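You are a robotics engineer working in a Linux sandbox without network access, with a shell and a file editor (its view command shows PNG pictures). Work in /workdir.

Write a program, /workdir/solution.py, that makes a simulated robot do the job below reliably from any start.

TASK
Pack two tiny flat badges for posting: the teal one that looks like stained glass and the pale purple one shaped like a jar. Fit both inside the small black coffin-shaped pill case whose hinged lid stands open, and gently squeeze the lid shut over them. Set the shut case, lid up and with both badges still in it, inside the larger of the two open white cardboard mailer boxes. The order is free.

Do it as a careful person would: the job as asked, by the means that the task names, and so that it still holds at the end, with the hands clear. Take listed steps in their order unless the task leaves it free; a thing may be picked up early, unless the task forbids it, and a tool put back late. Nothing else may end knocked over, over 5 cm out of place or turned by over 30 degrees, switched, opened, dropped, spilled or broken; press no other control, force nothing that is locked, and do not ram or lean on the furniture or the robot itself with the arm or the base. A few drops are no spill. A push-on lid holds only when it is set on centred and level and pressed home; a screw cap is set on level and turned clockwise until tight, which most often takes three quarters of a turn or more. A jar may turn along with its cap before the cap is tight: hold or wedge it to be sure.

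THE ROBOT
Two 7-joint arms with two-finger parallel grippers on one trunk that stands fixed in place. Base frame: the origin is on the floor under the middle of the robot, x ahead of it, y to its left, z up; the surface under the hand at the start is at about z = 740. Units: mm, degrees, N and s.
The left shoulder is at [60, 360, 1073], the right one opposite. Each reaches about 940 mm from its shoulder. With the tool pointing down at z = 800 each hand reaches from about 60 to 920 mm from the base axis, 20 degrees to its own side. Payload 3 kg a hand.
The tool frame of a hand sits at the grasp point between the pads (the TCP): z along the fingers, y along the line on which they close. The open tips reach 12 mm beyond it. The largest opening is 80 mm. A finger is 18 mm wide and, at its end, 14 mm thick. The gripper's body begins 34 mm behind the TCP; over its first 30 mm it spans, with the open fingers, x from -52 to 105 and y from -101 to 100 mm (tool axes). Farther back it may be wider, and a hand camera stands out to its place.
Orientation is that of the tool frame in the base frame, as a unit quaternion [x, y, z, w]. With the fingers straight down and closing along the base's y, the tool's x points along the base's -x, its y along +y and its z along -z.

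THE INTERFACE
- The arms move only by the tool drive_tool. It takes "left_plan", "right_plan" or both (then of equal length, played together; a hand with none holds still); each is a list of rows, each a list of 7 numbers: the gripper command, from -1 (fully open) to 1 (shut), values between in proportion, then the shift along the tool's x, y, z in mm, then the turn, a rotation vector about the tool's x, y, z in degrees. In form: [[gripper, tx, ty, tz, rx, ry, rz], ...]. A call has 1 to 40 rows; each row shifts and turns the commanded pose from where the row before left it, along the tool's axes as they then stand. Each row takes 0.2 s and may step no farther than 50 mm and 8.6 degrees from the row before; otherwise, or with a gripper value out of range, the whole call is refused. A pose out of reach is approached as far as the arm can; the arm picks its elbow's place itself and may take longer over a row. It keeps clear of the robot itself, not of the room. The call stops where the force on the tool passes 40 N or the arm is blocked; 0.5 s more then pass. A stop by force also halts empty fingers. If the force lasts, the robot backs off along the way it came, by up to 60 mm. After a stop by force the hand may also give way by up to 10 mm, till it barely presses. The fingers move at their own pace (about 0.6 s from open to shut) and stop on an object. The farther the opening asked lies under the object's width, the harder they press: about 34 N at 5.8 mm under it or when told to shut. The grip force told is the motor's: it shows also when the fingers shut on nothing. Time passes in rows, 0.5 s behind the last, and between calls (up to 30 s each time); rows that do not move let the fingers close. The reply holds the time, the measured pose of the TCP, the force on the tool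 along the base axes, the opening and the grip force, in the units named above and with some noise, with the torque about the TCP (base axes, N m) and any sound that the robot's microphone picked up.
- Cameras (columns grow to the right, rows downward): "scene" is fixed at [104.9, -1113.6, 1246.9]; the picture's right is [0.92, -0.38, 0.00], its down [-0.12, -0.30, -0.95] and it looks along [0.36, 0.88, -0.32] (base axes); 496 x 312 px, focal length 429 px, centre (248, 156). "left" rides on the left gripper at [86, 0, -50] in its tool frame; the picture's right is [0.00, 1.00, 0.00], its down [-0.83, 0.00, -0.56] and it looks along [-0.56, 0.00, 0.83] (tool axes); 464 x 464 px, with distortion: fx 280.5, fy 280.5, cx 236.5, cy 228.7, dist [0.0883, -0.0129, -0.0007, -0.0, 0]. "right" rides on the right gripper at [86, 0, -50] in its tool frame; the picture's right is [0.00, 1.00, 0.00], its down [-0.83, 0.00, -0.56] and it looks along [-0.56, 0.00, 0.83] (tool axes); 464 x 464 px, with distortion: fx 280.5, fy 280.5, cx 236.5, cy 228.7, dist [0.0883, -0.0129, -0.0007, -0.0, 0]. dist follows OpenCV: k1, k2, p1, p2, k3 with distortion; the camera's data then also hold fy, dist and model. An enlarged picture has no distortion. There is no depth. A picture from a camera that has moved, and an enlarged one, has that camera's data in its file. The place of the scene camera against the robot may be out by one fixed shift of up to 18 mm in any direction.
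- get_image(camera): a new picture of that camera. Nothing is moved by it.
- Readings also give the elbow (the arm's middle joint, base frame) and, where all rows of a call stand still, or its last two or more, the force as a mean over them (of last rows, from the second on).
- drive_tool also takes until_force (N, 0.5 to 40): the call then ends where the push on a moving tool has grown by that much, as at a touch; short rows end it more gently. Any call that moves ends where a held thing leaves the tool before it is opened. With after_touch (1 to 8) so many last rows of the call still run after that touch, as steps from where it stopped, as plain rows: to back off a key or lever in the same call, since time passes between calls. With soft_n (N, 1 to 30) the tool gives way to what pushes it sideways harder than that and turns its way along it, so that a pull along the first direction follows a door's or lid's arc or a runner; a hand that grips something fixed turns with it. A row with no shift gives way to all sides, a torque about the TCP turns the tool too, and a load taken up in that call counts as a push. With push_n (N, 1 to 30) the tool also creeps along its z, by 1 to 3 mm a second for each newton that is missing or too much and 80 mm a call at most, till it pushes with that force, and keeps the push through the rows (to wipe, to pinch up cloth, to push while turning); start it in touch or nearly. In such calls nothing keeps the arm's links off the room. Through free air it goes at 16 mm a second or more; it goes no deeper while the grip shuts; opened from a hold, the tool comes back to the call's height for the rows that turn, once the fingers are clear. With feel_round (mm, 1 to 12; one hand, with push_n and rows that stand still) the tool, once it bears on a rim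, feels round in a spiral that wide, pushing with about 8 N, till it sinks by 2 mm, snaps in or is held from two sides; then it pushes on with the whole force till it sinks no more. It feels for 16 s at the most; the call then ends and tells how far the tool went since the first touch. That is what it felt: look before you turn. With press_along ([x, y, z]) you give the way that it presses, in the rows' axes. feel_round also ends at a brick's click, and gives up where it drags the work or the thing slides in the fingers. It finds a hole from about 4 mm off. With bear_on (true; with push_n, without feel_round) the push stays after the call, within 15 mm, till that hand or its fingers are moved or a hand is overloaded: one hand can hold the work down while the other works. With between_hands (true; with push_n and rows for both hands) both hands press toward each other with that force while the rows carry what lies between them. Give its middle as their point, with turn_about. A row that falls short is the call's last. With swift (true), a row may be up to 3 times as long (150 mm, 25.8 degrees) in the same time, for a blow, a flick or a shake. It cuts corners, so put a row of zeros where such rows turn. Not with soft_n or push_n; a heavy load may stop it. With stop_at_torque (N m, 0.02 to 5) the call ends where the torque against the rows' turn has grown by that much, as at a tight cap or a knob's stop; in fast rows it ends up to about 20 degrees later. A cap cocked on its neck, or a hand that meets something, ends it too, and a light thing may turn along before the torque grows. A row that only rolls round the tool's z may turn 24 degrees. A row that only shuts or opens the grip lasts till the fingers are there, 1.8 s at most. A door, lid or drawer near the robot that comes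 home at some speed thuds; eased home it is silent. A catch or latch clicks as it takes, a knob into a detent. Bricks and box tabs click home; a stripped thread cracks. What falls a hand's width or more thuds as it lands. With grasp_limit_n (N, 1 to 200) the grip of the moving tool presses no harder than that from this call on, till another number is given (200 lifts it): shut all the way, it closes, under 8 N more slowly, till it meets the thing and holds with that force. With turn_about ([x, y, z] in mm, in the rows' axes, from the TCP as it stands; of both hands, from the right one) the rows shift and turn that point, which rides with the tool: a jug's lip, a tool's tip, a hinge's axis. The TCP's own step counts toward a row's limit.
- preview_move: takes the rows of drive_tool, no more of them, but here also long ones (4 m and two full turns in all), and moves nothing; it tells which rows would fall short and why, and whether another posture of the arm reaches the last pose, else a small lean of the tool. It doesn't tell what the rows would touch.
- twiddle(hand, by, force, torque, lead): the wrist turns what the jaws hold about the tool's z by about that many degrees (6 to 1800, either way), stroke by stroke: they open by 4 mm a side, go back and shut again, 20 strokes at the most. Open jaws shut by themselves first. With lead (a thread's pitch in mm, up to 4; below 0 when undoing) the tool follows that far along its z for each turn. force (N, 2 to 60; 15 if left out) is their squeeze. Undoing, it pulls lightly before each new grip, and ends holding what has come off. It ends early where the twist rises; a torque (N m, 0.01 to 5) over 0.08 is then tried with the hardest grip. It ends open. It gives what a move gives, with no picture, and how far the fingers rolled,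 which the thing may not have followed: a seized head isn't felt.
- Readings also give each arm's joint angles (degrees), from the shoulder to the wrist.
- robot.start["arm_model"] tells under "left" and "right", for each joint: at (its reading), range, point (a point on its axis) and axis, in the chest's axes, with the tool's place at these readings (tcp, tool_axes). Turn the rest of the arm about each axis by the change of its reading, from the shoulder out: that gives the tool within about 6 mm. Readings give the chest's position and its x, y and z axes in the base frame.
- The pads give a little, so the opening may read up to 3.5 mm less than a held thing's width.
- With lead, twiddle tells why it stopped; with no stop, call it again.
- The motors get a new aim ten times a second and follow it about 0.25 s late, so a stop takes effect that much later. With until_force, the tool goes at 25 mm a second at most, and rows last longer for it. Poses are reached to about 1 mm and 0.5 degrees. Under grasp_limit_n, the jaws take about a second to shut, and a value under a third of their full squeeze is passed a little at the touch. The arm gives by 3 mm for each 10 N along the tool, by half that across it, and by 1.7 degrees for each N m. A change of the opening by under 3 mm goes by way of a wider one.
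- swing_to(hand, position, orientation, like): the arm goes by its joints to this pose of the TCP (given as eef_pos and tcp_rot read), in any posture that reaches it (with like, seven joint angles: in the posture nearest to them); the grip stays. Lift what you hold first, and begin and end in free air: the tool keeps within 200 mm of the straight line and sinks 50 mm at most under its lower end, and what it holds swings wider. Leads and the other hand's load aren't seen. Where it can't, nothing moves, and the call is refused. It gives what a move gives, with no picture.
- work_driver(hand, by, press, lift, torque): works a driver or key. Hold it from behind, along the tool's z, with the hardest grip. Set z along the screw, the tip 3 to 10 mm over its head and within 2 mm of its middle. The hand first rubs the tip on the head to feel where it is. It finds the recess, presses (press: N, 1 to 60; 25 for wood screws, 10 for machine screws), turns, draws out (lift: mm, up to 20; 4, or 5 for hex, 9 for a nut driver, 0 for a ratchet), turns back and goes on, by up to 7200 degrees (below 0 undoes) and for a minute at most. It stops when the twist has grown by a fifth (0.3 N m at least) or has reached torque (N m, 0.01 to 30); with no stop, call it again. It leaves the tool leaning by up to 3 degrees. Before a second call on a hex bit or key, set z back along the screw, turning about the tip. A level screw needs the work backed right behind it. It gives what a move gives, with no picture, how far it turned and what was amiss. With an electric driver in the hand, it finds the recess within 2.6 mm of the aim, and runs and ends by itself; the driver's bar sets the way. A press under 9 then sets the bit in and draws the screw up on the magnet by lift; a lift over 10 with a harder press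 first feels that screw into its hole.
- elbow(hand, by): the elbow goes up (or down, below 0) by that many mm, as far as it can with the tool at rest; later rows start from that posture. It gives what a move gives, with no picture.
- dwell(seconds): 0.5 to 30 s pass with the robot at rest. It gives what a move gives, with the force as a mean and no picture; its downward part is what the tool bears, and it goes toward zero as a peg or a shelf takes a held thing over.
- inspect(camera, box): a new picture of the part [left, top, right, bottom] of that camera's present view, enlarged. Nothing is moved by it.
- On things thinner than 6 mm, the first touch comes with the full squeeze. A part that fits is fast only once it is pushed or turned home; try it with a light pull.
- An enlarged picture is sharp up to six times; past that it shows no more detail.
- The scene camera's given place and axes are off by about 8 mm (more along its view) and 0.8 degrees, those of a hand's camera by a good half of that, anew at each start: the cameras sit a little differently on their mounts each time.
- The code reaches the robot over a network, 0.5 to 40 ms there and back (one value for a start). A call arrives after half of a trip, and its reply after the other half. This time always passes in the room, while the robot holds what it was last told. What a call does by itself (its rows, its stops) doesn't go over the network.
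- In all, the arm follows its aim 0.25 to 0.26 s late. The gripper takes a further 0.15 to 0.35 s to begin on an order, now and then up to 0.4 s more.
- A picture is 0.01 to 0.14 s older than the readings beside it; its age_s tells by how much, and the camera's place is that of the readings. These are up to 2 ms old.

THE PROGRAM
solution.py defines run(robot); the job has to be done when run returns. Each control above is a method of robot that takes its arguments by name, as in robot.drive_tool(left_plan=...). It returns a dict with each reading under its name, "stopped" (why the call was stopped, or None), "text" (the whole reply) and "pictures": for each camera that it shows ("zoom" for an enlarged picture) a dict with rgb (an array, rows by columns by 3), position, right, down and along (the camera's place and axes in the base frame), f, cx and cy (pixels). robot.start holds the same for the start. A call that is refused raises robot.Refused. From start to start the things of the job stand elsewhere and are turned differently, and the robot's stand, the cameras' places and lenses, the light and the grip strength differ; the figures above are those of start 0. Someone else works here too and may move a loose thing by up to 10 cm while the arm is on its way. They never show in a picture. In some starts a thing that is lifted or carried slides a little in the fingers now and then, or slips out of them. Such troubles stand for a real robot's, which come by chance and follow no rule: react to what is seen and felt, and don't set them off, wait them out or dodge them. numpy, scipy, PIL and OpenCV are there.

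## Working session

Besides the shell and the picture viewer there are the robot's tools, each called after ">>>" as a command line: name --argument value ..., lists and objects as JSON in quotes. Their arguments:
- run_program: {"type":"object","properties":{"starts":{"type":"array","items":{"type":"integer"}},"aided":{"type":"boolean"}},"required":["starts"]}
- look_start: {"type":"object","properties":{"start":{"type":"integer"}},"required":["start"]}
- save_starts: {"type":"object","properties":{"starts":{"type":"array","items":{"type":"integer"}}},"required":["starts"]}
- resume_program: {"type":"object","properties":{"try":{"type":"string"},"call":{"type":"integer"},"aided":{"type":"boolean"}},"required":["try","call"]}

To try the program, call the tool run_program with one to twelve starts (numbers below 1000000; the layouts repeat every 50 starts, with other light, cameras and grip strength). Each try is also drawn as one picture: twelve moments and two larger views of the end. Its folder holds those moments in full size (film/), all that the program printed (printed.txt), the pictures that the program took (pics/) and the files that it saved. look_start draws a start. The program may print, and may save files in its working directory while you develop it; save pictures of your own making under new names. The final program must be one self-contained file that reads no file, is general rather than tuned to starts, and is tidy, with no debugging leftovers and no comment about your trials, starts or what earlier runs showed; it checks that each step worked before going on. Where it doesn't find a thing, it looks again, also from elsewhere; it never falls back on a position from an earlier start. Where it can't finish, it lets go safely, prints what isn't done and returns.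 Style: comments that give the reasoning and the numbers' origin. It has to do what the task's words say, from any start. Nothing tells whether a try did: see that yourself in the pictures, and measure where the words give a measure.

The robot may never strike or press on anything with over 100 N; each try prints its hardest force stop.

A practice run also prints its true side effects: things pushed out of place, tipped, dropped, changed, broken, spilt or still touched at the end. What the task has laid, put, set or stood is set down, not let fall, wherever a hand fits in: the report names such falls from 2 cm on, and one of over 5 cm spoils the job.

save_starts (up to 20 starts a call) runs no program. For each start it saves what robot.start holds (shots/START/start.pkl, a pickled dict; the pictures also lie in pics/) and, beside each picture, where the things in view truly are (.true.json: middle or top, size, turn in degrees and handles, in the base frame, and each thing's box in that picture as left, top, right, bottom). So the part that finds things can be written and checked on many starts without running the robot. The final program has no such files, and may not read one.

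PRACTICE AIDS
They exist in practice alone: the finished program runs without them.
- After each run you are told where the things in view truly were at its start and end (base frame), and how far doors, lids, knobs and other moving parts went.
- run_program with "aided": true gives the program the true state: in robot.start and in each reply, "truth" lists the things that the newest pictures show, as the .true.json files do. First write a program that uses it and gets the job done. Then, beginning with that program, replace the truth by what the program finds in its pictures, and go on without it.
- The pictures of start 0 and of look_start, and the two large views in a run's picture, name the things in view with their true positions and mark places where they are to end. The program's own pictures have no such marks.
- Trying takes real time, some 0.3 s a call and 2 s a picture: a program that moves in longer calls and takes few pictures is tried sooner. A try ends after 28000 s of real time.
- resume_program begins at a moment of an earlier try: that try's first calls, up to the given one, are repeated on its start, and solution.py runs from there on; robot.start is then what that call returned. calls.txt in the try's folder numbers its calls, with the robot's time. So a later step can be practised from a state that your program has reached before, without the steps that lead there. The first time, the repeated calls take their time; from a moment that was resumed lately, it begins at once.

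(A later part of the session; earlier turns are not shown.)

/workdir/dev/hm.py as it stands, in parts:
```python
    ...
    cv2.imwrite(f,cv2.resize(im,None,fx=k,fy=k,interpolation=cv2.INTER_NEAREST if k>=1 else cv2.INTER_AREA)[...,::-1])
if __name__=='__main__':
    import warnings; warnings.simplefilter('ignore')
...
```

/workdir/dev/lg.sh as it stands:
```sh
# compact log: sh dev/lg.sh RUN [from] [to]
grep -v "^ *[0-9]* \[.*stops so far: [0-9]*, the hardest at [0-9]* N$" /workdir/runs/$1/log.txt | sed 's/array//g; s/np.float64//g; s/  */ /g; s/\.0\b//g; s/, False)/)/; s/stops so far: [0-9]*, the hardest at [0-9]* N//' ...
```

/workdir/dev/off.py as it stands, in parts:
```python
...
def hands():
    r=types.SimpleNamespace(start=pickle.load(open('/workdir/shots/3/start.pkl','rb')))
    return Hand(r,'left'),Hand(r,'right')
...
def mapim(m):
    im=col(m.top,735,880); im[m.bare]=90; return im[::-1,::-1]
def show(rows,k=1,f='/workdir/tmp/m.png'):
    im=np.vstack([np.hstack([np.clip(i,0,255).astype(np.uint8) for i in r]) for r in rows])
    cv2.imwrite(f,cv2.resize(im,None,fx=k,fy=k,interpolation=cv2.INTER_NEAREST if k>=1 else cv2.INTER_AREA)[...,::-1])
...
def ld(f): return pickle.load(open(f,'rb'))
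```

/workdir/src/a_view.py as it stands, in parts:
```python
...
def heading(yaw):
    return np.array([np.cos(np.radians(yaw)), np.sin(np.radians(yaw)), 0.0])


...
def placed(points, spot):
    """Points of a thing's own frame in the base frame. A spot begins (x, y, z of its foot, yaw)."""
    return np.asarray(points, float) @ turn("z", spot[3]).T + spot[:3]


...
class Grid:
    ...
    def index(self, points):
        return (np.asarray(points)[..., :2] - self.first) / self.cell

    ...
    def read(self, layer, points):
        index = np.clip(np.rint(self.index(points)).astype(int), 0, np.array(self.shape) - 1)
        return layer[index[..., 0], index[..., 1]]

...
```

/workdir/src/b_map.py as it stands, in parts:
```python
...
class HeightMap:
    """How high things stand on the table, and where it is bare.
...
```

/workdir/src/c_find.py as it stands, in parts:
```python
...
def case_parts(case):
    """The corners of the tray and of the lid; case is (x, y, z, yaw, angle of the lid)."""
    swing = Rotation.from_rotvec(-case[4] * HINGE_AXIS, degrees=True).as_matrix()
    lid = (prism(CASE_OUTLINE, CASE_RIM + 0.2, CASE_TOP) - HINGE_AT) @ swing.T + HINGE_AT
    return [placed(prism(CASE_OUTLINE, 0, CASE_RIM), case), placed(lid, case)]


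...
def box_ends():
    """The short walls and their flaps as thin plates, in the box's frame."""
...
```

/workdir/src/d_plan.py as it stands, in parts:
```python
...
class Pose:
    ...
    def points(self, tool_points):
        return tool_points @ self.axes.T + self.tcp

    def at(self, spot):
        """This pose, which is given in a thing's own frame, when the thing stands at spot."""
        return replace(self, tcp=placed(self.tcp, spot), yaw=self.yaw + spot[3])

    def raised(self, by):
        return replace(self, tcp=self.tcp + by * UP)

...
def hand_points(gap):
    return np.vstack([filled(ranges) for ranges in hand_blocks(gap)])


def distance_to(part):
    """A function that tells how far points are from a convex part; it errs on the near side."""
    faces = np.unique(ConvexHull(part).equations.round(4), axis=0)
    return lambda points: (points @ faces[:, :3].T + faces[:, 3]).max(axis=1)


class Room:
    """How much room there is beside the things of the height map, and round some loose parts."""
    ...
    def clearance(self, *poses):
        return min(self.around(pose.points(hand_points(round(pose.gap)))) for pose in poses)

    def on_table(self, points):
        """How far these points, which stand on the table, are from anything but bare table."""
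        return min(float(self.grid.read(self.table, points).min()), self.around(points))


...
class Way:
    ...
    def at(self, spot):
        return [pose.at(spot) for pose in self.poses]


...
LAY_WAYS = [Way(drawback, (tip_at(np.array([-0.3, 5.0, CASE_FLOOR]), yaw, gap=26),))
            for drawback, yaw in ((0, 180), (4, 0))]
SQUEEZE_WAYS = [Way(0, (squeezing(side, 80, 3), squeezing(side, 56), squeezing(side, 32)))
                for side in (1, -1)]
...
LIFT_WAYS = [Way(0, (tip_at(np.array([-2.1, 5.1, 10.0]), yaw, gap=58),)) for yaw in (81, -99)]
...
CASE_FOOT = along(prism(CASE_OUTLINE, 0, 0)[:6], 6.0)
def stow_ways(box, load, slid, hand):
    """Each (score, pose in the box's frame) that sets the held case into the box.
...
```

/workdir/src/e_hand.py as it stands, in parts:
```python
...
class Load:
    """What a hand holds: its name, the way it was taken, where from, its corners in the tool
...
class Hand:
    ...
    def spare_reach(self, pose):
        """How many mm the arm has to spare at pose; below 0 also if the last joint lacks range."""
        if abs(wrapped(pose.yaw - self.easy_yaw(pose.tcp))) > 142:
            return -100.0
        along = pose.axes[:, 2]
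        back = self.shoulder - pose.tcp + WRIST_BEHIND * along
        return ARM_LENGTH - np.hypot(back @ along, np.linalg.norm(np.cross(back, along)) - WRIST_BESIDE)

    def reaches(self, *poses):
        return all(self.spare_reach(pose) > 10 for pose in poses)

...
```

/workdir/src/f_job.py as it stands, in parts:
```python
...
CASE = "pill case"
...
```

View /workdir/tmp/m.png

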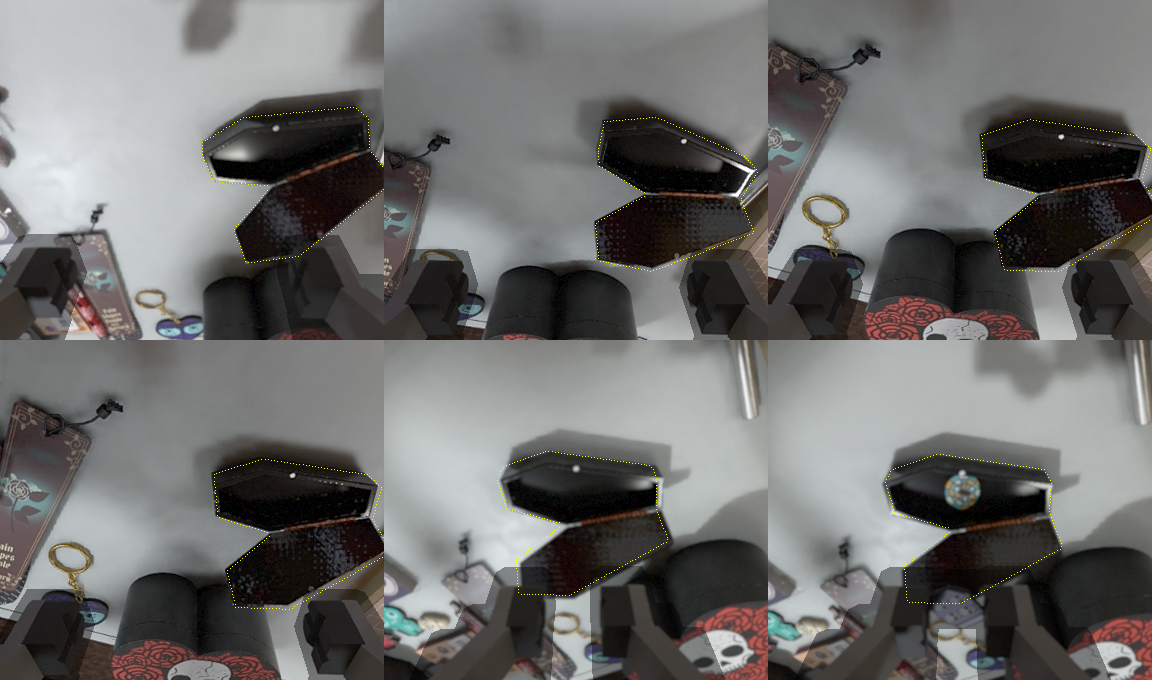

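```bash
cd /workdir && cat dev/plan0.py | head -30; cat dev/u3.py; cat > dev/x1.py <<'E'
exec(open('/workdir/dev/off.py').read())
L,R=hands()
for yawl in (0,1):
  way=LIFT_WAYS[yawl]; case=np.array([600,100,740,0,0.]); p=way.at(case)[0]
  load=Load(CASE,way,case,(np.vstack(case_parts(case))-p.tcp)@p.axes,30,None)
  for box in ((799.9,-110.6,761,47.9),(801,-160.5,761,47.7),(750,-111,762,47.7)):
    o=sorted(stow_ways(np.array(box),load,0,R),key=lambda o:-o[0])
    ends=[distance_to(pl) for pl in box_ends()]
    print(yawl,box,[(round(s,1),q.tcp[0],q.yaw,q.pitch,round(R.spare_reach(q.at(np.array(box)))),round(R.spare_reach(q.at(np.array(box)).raised(150))),round(min(e(q.points(hand_points(46))).min() for e in ends))) for s,q in o[:2]])
E
python dev/x1.py | sed 's/np.float64//g'
```

```text
exec(open('/workdir/dev/off.py').read())
import json
def layout(s):
    T={}
    for c in ('scene','left','right'):
        for t in json.load(open(f'/workdir/shots/{s}/pics/000_{c}.true.json'))['things']: T[t['name']]=t
    c=T['hinged pill case']; case=np.r_[c['centre'][:2],740,c['yaw']-6.6,115]
    bs=[np.r_[T[n]['centre'][:2],740,T[n]['yaw']+off] for n,off in (('stained glass badge',0),('skull jar badge',0)) if n in T]
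    b=T.get('large white mailer box'); b=(b.get('top') or b['centre']) if b else [750,-161]
    return case,bs,np.r_[b[:2],762,47.7]
_m={}
def heights(box):
    run='011_start13' if box[0]>775 else '011_start5'
    top,bare,c,B,b=pickle.load(open(f'/workdir/tmp/map_{run}.pkl','rb'))
    sh=np.rint((box[:2]-b[:2])/2).astype(int)
    m=HeightMap.__new__(HeightMap); m.top=ndimage.shift(top,sh,order=0,mode='nearest'); m.bare=ndimage.shift(bare,sh,order=0,mode='nearest')
    return m
L,R=hands()
exec(open('/workdir/dev/plan0.py').read())
print(len(HOOK_WAYS))
rng=np.random.default_rng(0)
def workable(case,bs,room,margin):
    return (is_open(LAY_WAYS,case,[R],room,margin) and is_open(LIFT_WAYS,case,[R],room,margin) and is_open(SQUEEZE_WAYS,case,[R,L],room,margin)
        and all(is_open(BADGE_WAYS,b,[R],room.beside(case_parts(case))) for b in bs))
for s in range(40):
    case,bs,box=layout(s); m=heights(box); room=Room(m); t=time.time(); out=[]
    for b in bs:
        w=ranked(open_ways(BADGE_WAYS,b,[R],room)); 
        if not w or w[0][1].drawback>5: out.append('badge '+str(w and (w[0][1].poses[0].yaw,w[0][1].poses[0].pitch,int(room.clearance(*w[0][1].at(b))))))
    rb=room.beside(sum((badge_parts(b) for b in bs),[]))
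    for k in range(4):
        if workable(case,bs,room,5): out.append('OK'); break
        p=plan_drag(case,[R,L],rb,CAGE_WAYS,range(-120,121,15),lambda g:workable(g,bs,room,12)); kind='cage'
        if p is None:
            kind='hook'; p=plan_drag(case,[R,L],rb,HOOK_WAYS,[0],lambda g:all(is_open(CAGE_WAYS,g+[0,0,0,d,0],[R,L],room,15) for d in (-20,0,20)))
        if p is None: out.append('FAIL %d'%len(list(open_ways(HOOK_WAYS,case,[R,L],rb,4)))); break
        h,w,(via,goal)=p; q=w.poses[0]; out.append(f'{kind} {h.name[0]} {(goal-case)[[0,1,3]].round()} {(q.yaw,q.pitch,q.roll) if kind=="hook" else ""}')
        case=goal+(np.r_[rng.normal(0,5,2),0,rng.normal(0,12),0] if kind=='hook' else 0)
    print(s,*out,round(time.time()-t,1),sep=' | ',flush=True)
0 (799.9, -110.6, 761, 47.9) [((7.7), (-40.0), 0, 9, 29, 26, 6), ((6.6), (-38.0), 0, 0, 55, 55, 3)]
0 (801, -160.5, 761, 47.7) [((11.5), (16.0), 0, 3, 13, 12, 8), ((10.3), (10.0), 0, 6, 9, 7, 9)]
0 (750, -111, 762, 47.7) [((14.1), (6.0), 0, 9, 36, 32, 12), ((12.5), (4.0), 0, 9, 38, 34, 10)]
1 (799.9, -110.6, 761, 47.9) [((6.4), (20.0), 0, 0, 5, 4, 5), ((6.1), (-30.0), 0, 0, 48, 48, 2)]
1 (801, -160.5, 761, 47.7) [((11.5), (16.0), 0, 3, 13, 12, 8), ((10.3), (10.0), 0, 6, 9, 7, 9)]
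1 (750, -111, 762, 47.7) [((14.1), (6.0), 0, 9, 36, 32, 12), ((12.5), (4.0), 0, 9, 38, 34, 10)]
```

```bash
cd /workdir && cat > dev/x2.py <<'E'
exec(open('/workdir/dev/off.py').read())
L,R=hands()
def hm(run):
    top,bare=ld(f'/workdir/runs/{run}/048_map.pkl'); m=HeightMap.__new__(HeightMap); m.top,m.bare=top,bare; return m
def best(ways,spot,hs,room):
    return max([room.clearance(*w.at(spot)) for w in ways if any(h.reaches(*w.at(spot)) for h in hs)]+[-1])
if __name__=='__main__':
  ims=[]
  for run,marks in (('014_start8',[(652,180,740,32,115)]),('014_start33',[(655,173,740,313,115)]),('014_start9',[(570,125,740,-96.6,115)])):
    m=hm(run); room=Room(m); k=3
    im=cv2.resize(mapim(m)[::-1,::-1][70:290,270:440].copy(),None,fx=k,fy=k,interpolation=cv2.INTER_NEAREST)
    px=lambda p:tuple(int(v) for v in ((m.grid.index(p)-[70,270]+.5)*k)[::-1])
    n=0
    for x in range(520,760,12):
        for y in range(70,260,12):
            b=(-1,0)
            for yaw in range(0,360,15):
                s=np.array([x,y,740,yaw,115.])
                if room.on_table(placed(CASE_FOOT,s))<10: continue
                v=best(LAY_WAYS,s,[R],room)
                if v>b[0]: v=min(v,best(LIFT_WAYS,s,[R],room))
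                if v>b[0]: v=min(v,best(SQUEEZE_WAYS,s,[R,L],room))
                if v>b[0]: b=(v,yaw)
            if b[0]>=5:
                c=(255,255,255) if b[0]>=12 else (255,0,255); p=np.array([x,y,0.])
                cv2.line(im,px(p),px(p+5*heading(b[1])),c,1); cv2.circle(im,px(p),2,c,-1)
    for s in marks:
        for P in case_parts(np.array(s,float)): cv2.polylines(im,[cv2.convexHull(np.array([px(p) for p in P]))],True,(0,0,0),1)
    if run.endswith('t9'): cv2.circle(im,px([516,102]),16,(0,0,0),1)
    ims.append(im[::-1,::-1])
  show([ims],.9)
E
time python dev/x2.py
```

```text
real	0m3.789s
user	0m3.844s
sys	0m0.104s
```

View /workdir/tmp/m.png

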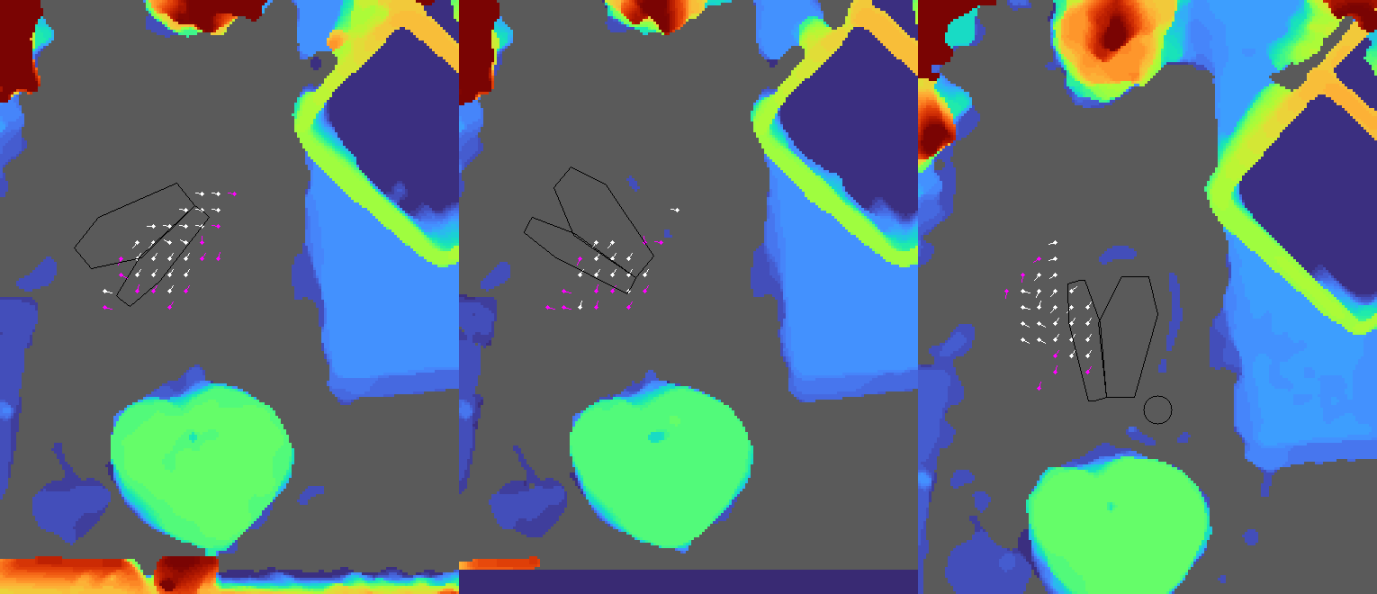

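```bash
cd /workdir && wc -l src/* && cat src/a_view.py src/b_map.py
```

```text
  341 src/a_view.py
   95 src/b_map.py
  314 src/c_find.py
  237 src/d_plan.py
  169 src/e_hand.py
  382 src/f_job.py
 1538 total
"""Pack two badges into the coffin pill case, shut it and set it into the large white mailer.

Both hand cameras first look the table over. Those pictures calibrate the cameras and give a
height map, against which every pose of a hand is checked. Each thing is measured again from
close by just before it is touched, and each step is checked before the next one begins.
Lengths are in mm, angles in degrees, forces in N.
"""
import copy
import itertools
from dataclasses import dataclass, replace
from functools import cached_property, lru_cache

import cv2
import numpy as np
from scipy import ndimage
from scipy.optimize import least_squares
from scipy.spatial import ConvexHull
from scipy.spatial.transform import Rotation

TABLE = 740.0  # given; a touch with the fingertips has the last word
UP = np.array([0.0, 0.0, 1.0])


class Stuck(Exception):
    """A step cannot be done as things stand; the text says why."""


# ---------------------------------------------------------------- geometry


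def turn(axis, degrees):
    return Rotation.from_euler(axis, degrees, degrees=True).as_matrix()


def heading(yaw):
    return np.array([np.cos(np.radians(yaw)), np.sin(np.radians(yaw)), 0.0])


def bearing(vector):
    return float(np.degrees(np.arctan2(vector[1], vector[0])))


def wrapped(degrees, period=360.0):
    return (degrees + period / 2) % period - period / 2


def pointing_down(yaw, pitch=0.0, roll=0.0):
    """Tool axes with the fingers down. At yaw 0 they close along the base's y and the camera
    is on the robot's side; a pitch of 34 makes the camera look straight down."""
    return turn("z", yaw) @ np.diag([-1.0, 1.0, -1.0]) @ turn("y", pitch) @ turn("x", roll)


def placed(points, spot):
    """Points of a thing's own frame in the base frame. A spot begins (x, y, z of its foot, yaw)."""
    return np.asarray(points, float) @ turn("z", spot[3]).T + spot[:3]


def prism(outline, low, high):
    return np.array([(x, y, z) for z in (low, high) for x, y in outline], float)


def block(xs, ys, zs):
    return np.array(list(itertools.product(xs, ys, zs)), float)


# The hand in its tool frame, from the given sizes and from pictures of it.
TIP = 12.3  # the fingertips lie this far beyond the TCP
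PAD = 14.6  # thickness of a finger's end
CAMERA_AT = np.array([86.0, 0.0, -50.0])


def finger_blocks(gap):
    """Each finger as three blocks (x, y and z ranges), for it widens from its end upward."""
    return [
        ((-wide, wide), (side * gap / 2, side * (gap / 2 + thick)), zs)
        for side in (-1, 1)
        for wide, thick, zs in ((8.8, PAD, (-5, TIP)), (11, 20, (-13, -5)), (11, 26, (-34, -13)))
    ]


def hand_blocks(gap):
    body = ((-21, 21), (-101, 101), (-103, -34))
    motor = ((-52, -21), (-16, 16), (-80, -44))
    stalk = ((21, 73), (-13, 13), (-100, -65))
    camera = [((73, 100), (-13, 13), (-82, -47)), ((100, 110), (-13, 13), (-82, -60))]
    return finger_blocks(gap) + [body, motor, stalk] + camera


# ---------------------------------------------------------------- pictures


class Grid:
    """Square cells on a level plane: rows run along x, columns along y."""

    def __init__(self, low, high, cell):
        self.cell = cell
        self.first = np.array(low[:2], float) + cell / 2
        self.shape = tuple(int(round((b - a) / cell)) for a, b in zip(low[:2], high[:2]))

    @classmethod
    def around(cls, middle, reach, cell):
        return cls(np.array(middle[:2]) - reach, np.array(middle[:2]) + reach, cell)

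    def index(self, points):
        return (np.asarray(points)[..., :2] - self.first) / self.cell

    def point(self, index):
        return self.first + np.asarray(index, float) * self.cell

    def read(self, layer, points):
        index = np.clip(np.rint(self.index(points)).astype(int), 0, np.array(self.shape) - 1)
        return layer[index[..., 0], index[..., 1]]

    def covered(self, parts):
        """The cells under convex parts."""
        mask = np.zeros(self.shape, np.uint8)
        for part in parts:
            corners = np.rint(self.index(part)[:, ::-1] * 16).astype(np.int32)
            cv2.fillConvexPoly(mask, cv2.convexHull(corners), 1, shift=4)
        return mask > 0


class View:
    """A picture of a hand camera, undistorted, with the place that it was taken from."""

    def __init__(self, picture, mount, tcp, axes, gap):
        self.tcp, self.axes, self.gap = tcp, axes, gap
        self.told_place = np.array(picture["position"], float)
        told_axes = np.column_stack([picture[key] for key in ("right", "down", "along")])
        self.told_axes = Rotation.from_matrix(told_axes).as_matrix()
        # The given centre counts from the picture's edge, OpenCV's from the first pixel's middle.
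        self.lens = np.array([[picture["f"], 0, picture["cx"] - 0.5],
                              [0, picture.get("fy", picture["f"]), picture["cy"] - 0.5],
                              [0, 0, 1]])
        self.size = picture["rgb"].shape[1::-1]
        maps = cv2.initUndistortRectifyMap(self.lens, np.array(picture.get("dist", [0.0] * 5)),
                                           None, self.lens, self.size, cv2.CV_32FC1)
        self.rgb = cv2.remap(picture["rgb"], *maps, cv2.INTER_CUBIC, borderMode=cv2.BORDER_REPLICATE)
        self.grey = self.rgb.mean(axis=2, dtype=np.float32)
        self.framed = cv2.remap(np.ones(self.grey.shape, np.uint8), *maps, cv2.INTER_NEAREST) > 0
        self.remount(mount)
        self.mask_fingers()

    def remount(self, mount):
        """mount: how the camera truly sits, as a shift and a turn in its own axes."""
        self.place = self.told_place + self.told_axes @ mount[:3]
        self.look = self.told_axes @ Rotation.from_rotvec(mount[3:], degrees=True).as_matrix()

    def mask_fingers(self):
        self.clear = self.framed.copy()
        for ranges in finger_blocks(self.gap):
            self.hide(block(*ranges))

    def hide(self, tool_points):
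        """Leave out the pixels behind a convex thing that rides with the tool."""
        self.clear &= ~self.silhouette([tool_points @ self.axes.T + self.tcp])

    def silhouette(self, parts):
        """The pixels that show convex parts, and 2 mm round them."""
        mask = np.zeros(self.clear.shape, np.uint8)
        for part in parts:
            corners = self.project((part[:, None] + block(*[(-2, 2)] * 3)).reshape(-1, 3))
            cv2.fillConvexPoly(mask, cv2.convexHull(np.rint(corners).astype(np.int32)), 1)
        return mask > 0

    def project(self, points):
        seen = (np.asarray(points, float) - self.place) @ self.look @ self.lens.T
        return seen[..., :2] / np.maximum(seen[..., 2:], 1.0)

    def rays(self, pixels):
        rays = np.column_stack([pixels, np.ones(len(pixels))]) @ np.linalg.inv(self.lens).T @ self.look.T
        return rays / np.linalg.norm(rays, axis=1, keepdims=True)

    def shadow(self, points, z):
        """Where points seem to lie on the level z, seen from here."""
        rays = np.asarray(points, float) - self.place
        return self.place + rays * (z - self.place[2]) / rays[:, 2:]

    def shows(self, points):
        columns, rows = np.rint(self.project(np.atleast_2d(points))).astype(int).T
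        inside = (columns >= 0) & (rows >= 0) & (columns < self.size[0]) & (rows < self.size[1])
        return inside & self.clear[rows * inside, columns * inside]

    def mm_per_pixel(self, point):
        return float((np.asarray(point) - self.place) @ self.look[:, 2]) / self.lens[0, 0]

    def plane(self, grid, z, axes=np.eye(3), origin=np.zeros(3)):
        """The homography from the cells of grid, on the level z of some frame, to pixels."""
        cells = np.array([[0, grid.cell, grid.first[0]], [grid.cell, 0, grid.first[1]], [0, 0, z]])
        cells = axes @ cells
        cells[:, 2] += origin - self.place
        return self.lens @ self.look.T @ cells

    def flatten(self, layer, grid, z, outside=0, how=cv2.INTER_LINEAR, **frame):
        """A layer of this picture as it would look from straight above if all lay on level z."""
        return cv2.warpPerspective(layer, self.plane(grid, z, **frame), grid.shape[::-1],
                                   flags=how | cv2.WARP_INVERSE_MAP, borderValue=(outside,) * 4)

    def flat_clear(self, grid, z):
        return self.flatten(self.clear.astype(np.uint8), grid, z, how=cv2.INTER_NEAREST) > 0


def blurred(layer, sigma):
    return cv2.GaussianBlur(np.asarray(layer, np.float32), (0, 0), sigma)


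def disc(radius):
    return cv2.getStructuringElement(cv2.MORPH_ELLIPSE, (2 * int(round(radius)) + 1,) * 2)


def grown(mask, radius):
    return cv2.dilate(mask.astype(np.uint8), disc(radius)) > 0


def calibrate(views):
    """The true mount of a hand camera, which is off by up to 11 mm: the one with which the
    rays through matching spots of its pictures meet. None if the pictures share too little."""
    sift = cv2.SIFT_create(nfeatures=900, contrastThreshold=0.02, enable_precise_upscale=True)
    found = [sift.detectAndCompute(view.grey.astype(np.uint8), view.clear.astype(np.uint8))
             for view in views]
    pairs = []
    for i, j in itertools.combinations(range(len(views)), 2):
        if min(len(found[i][0]), len(found[j][0])) > 5:
            matches = [best for best, second in cv2.BFMatcher().knnMatch(found[i][1], found[j][1], k=2)
                       if best.distance < 0.75 * second.distance]
            if len(matches) > 5:
                pairs.append((views[i], np.array([found[i][0][m.queryIdx].pt for m in matches]),
                              views[j], np.array([found[j][0][m.trainIdx].pt for m in matches])))

    def misses(mount):
        """By how many pixels each two rays miss each other, and at what height."""
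        for view in views:
            view.remount(mount)
        miss, height = [np.zeros(0)], [np.zeros(0)]
        for a, pixels_a, b, pixels_b in pairs:
            ray_a, ray_b, base = a.rays(pixels_a), b.rays(pixels_b), b.place - a.place
            across = np.cross(ray_a, ray_b)
            square = np.maximum((across ** 2).sum(axis=1), 1e-12)
            far_a = (np.cross(base, ray_b) * across).sum(axis=1) / square
            far_b = (np.cross(base, ray_a) * across).sum(axis=1) / square
            miss.append(across @ base / np.sqrt(square) / np.hypot(far_a, far_b) * a.lens[0, 0])
            height.append(a.place[2] + ray_a[:, 2] * far_a)
        return np.concatenate(miss), np.concatenate(height)

    mount = np.zeros(6)
    pull = np.array([0.05] * 3 + [0.4] * 3)  # weakly toward the told mount
    for gate, noise in ((20.0, 3.0), (3.0, 0.5), (1.2, 0.3)):
        miss, height = misses(mount)
        good = (np.abs(miss) < gate) & (height > TABLE - 20) & (height < TABLE + 160)
        if good.sum() < 80:
            return None
        mount = least_squares(lambda m: np.r_[misses(m)[0][good], m * pull], mount,
                              loss="cauchy", f_scale=noise).x
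    for view in views:
        view.remount(mount)
        view.mask_fingers()
    return mount


def outline_of(view, parts, common):
    """Points all along the outline of convex parts in a picture: of what they cover together,
    or of what they have in common. Gives the mix of the parts' corners that makes each point,
    and the outward direction there."""
    corners = view.project(np.vstack(parts))
    starts = np.cumsum([0] + [len(part) for part in parts])
    hulls = [start + cv2.convexHull(corners[start:end].astype(np.float32), returnPoints=False).ravel()
             for start, end in zip(starts, starts[1:])]
    sides = []
    for hull in hulls:
        step = corners[np.roll(hull, -1)] - corners[hull]
        length = np.maximum(np.linalg.norm(step, axis=1), 1e-9)
        sides.append((length, step[:, ::-1] * [1, -1] / length[:, None]))
    spacing = max(1.5, sum(length.sum() for length, _ in sides) / 260)
    slit = 3 / view.mm_per_pixel(parts[0].mean(axis=0))  # narrower gaps between parts don't show
    mixes, normals = [], []
    for own, (hull, (length, outward)) in enumerate(zip(hulls, sides)):
        along = np.arange(spacing / 2, length.sum(), spacing)
        side = np.searchsorted(np.cumsum(length), along)
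        share = 1 - (np.cumsum(length)[side] - along) / length[side]
        mix = np.zeros((len(side), len(corners)))
        mix[np.arange(len(side)), hull[side]] = 1 - share
        mix[np.arange(len(side)), np.roll(hull, -1)[side]] += share
        keep = np.ones(len(side), bool)
        for other, out in itertools.product(set(range(len(parts))) - {own}, (0, 0 if common else slit)):
            probes = mix @ corners + out * outward[side]
            beyond = ((probes[:, None] - corners[hulls[other]]) * sides[other][1]).sum(axis=2)
            keep &= (beyond.max(axis=1) < 0) == common
        mixes.append(mix[keep])
        normals.append(outward[side][keep])
    return np.vstack(mixes), np.vstack(normals)


def fit_outline(parts_at, start, trust, views, shade, step, reaches, common=False):
    """Move a model until its outline lies on the pictures' edges.

    parts_at(values) gives the model's convex parts; trust tells how far each value may be off
    at the start. shade(view) is a layer that falls by at least step from inside the outline to
    outside it. reaches (mm) are how far to look for that edge, round by round. Gives the values
    and the share of the outline that has such an edge within 0.8 mm (or 1.2 pixels) of it.
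    """
    start, trust = np.array(start, float), np.array(trust, float)
    change, values, support = np.zeros(len(start)), start, 0.0
    layers = [blurred(shade(view), max(0.6, view.lens[0, 0] / 900)) for view in views]
    for reach in reaches:
        parts = parts_at(values)
        corners = np.vstack(parts)
        edges, count = [], 0
        for view, layer in zip(views, layers):
            mix, normal = outline_of(view, parts, common)
            shown = view.shows(mix @ corners)
            if shown.sum() < 10:
                continue
            mix, normal = mix[shown], normal[shown]
            scale = view.mm_per_pixel(corners.mean(axis=0))
            pace = max(0.5, 0.2 / scale)  # pixels between samples; a fall is taken over 6 of them
            half = int(np.ceil(max(reach / scale, 2.0) / pace))
            offsets = pace * np.arange(-half - 3, half + 4)
            pixels = view.project(mix @ corners)
            lines = (pixels[:, None] + offsets[:, None] * normal[:, None]).astype(np.float32)
            profile = cv2.remap(layer, lines, None, cv2.INTER_LINEAR, borderMode=cv2.BORDER_REPLICATE)
            fall = profile[:, :-6] - profile[:, 6:]
            peak = np.clip(fall.argmax(axis=1), 1, 2 * half - 1)
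            before, at, after = (fall[np.arange(len(peak)), peak + k] for k in (-1, 0, 1))
            fine = np.clip((after - before) / np.maximum(4 * at - 2 * (before + after), 1e-6), -1, 1)
            target = pixels + (pace * (peak - half + fine))[:, None] * normal
            good = at > step
            edges.append((view, mix[good], normal[good], target[good], scale / max(0.8, 1.2 * scale)))
            count += len(good)
        if not count:
            return values, 0.0

        def misses(trial):
            points = np.vstack(parts_at(trial))
            return np.concatenate([((view.project(mix @ points) - target) * normal).sum(axis=1) * unit
                                   for view, mix, normal, target, unit in edges])

        change = least_squares(lambda c: np.r_[misses(start + c * trust), 0.3 * c], change,
                               loss="cauchy", f_scale=max(0.4, reach / 4), max_nfev=12).x
        values = start + change * trust
        support = (np.abs(misses(values)) < 1).sum() / count
    return values, support


# ---------------------------------------------------------------- the height map


def table_coloured(view):
    """Pixels that may show the bare table: its grey, in light or shade, under any colour cast."""
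    rgb = blurred(view.rgb, 1.0) + 4
    grey = rgb.mean(axis=2)
    bright = np.percentile(grey[view.clear], 90)
    tint = np.log(rgb / grey[..., None])
    pale = view.clear & (grey > 0.5 * bright) & (grey < 250) & (np.abs(tint).max(axis=2) < 0.2)
    cast = np.median(tint[pale], axis=0) if pale.sum() > 500 else np.zeros(3)
    neutral = (np.abs(tint - cast).max(axis=2) < 0.11) | (rgb.min(axis=2) > 235)
    return neutral & (grey > 0.25 * bright)


class HeightMap:
    """How high things stand on the table, and where it is bare.

    Where the pictures, laid on a level, agree in their fine detail, a surface lies on that level.
    Space in front of such a surface, or in front of table-coloured pixels, is free. All else is
    taken as solid, so plain dark things come out too large rather than too small.
    The parts named as loose are looked through: they are going to be moved.
    """

    grid = Grid((240, -600), (960, 420), 2.0)  # all of the table that the arms reach
    levels = np.arange(TABLE - 2, TABLE + 160, 3.0)

    def __init__(self, views, loose):
        grid, levels = self.grid, self.levels
        agreement = self.agreement(views, loose)
        depths, votes, seen = [], 0, 0
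        for view in views:
            through = view.silhouette(loose)
            coloured = table_coloured(view) | through
            best = np.where(through, 1, 0.15).astype(np.float32)
            depth = np.where(coloured, TABLE, 2000).astype(np.float32)
            for z, layer in zip(levels, agreement):
                score = cv2.warpPerspective(layer, view.plane(grid, z), view.size)
                depth[score > best] = z
                best = np.maximum(best, score)
            depths.append(np.where(view.clear, depth, np.float32(3000)))
            clear = view.flat_clear(grid, TABLE)
            votes = votes + clear * view.flatten(coloured.astype(np.float32), grid, TABLE + 1)
            seen = seen + clear
        bare = cv2.medianBlur((votes > np.maximum(0.4 * seen, 1.5)).astype(np.uint8), 5) > 0
        # Nothing stands between the robot and the table's front edge.
        front = np.argmax(bare.sum(axis=1) > 0.35 * np.maximum((seen > 1).sum(axis=1), 100)) + 3

        self.top = np.full(grid.shape, TABLE, np.float32)
        self.edges = np.zeros_like(agreement)
        below = np.ones(grid.shape, bool)
        for k, z in enumerate(levels[1:], 1):
            free, watched = np.zeros((2, *grid.shape), np.uint8)
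            for view, depth in zip(views, depths):
                behind = view.flatten(depth, grid, z, 3000, cv2.INTER_NEAREST)
                free += behind < z - 3.1
                watched += behind < 3000
            solid = free < np.maximum(1, 0.3 * watched)
            solid[:front] = False
            self.edges[k] = np.maximum(agreement[k], 0) * solid
            # What neither shows detail nor rests on something is a blind spot in mid-air.
            below = solid & (grown(below, 1) | (agreement[k] > 0.15))
            self.top[below] = z
        self.top = cv2.medianBlur(self.top, 5)  # specks under 6 mm across are grain
        # Plain white card looks like the table, but is ringed by its own high edge.
        self.bare = bare & (self.top < TABLE + 5) & ~ndimage.binary_fill_holes(self.top > TABLE + 30)
        self.bare[:front] = False

    def agreement(self, views, loose):
        """For each level and cell, the mean correlation of all pairs of pictures, less what
        so few pictures would reach by chance."""
        details = []
        for view in views:
            log = np.log(blurred(view.rgb, 0.7) + 25)
            grey = log.mean(axis=2)
            detail = np.dstack([grey, (log[..., 0] - log[..., 2]) / 2, log[..., 1] - grey])
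            usable = ~grown(~view.clear | view.silhouette(loose), 6)
            details.append(np.dstack([detail - blurred(detail, 3.0), usable]).astype(np.float32))
        layers = []
        for z in self.levels:
            total = np.zeros((*self.grid.shape, 3), np.float32)
            own, count = np.zeros((2, *self.grid.shape), np.float32)
            for view, detail in zip(views, details):
                flat = view.flatten(detail, self.grid, z)
                usable, flat = flat[..., 3] > 0.99, flat[..., :3]
                power = np.einsum("ijk,ijk->ij", flat, flat)
                gain = usable / np.sqrt(blurred(power, 1.8) + 0.03 ** 2)  # 0.03 is above the grain
                total += flat * gain[..., None]
                own += power * gain ** 2
                count += usable
            mean = (np.einsum("ijk,ijk->ij", total, total) - own) / np.maximum(count * (count - 1), 1)
            layers.append(blurred(mean, 1.8) * (count >= 3) - 0.7 / np.maximum(count, 1))
        return np.array(layers, np.float32)
```

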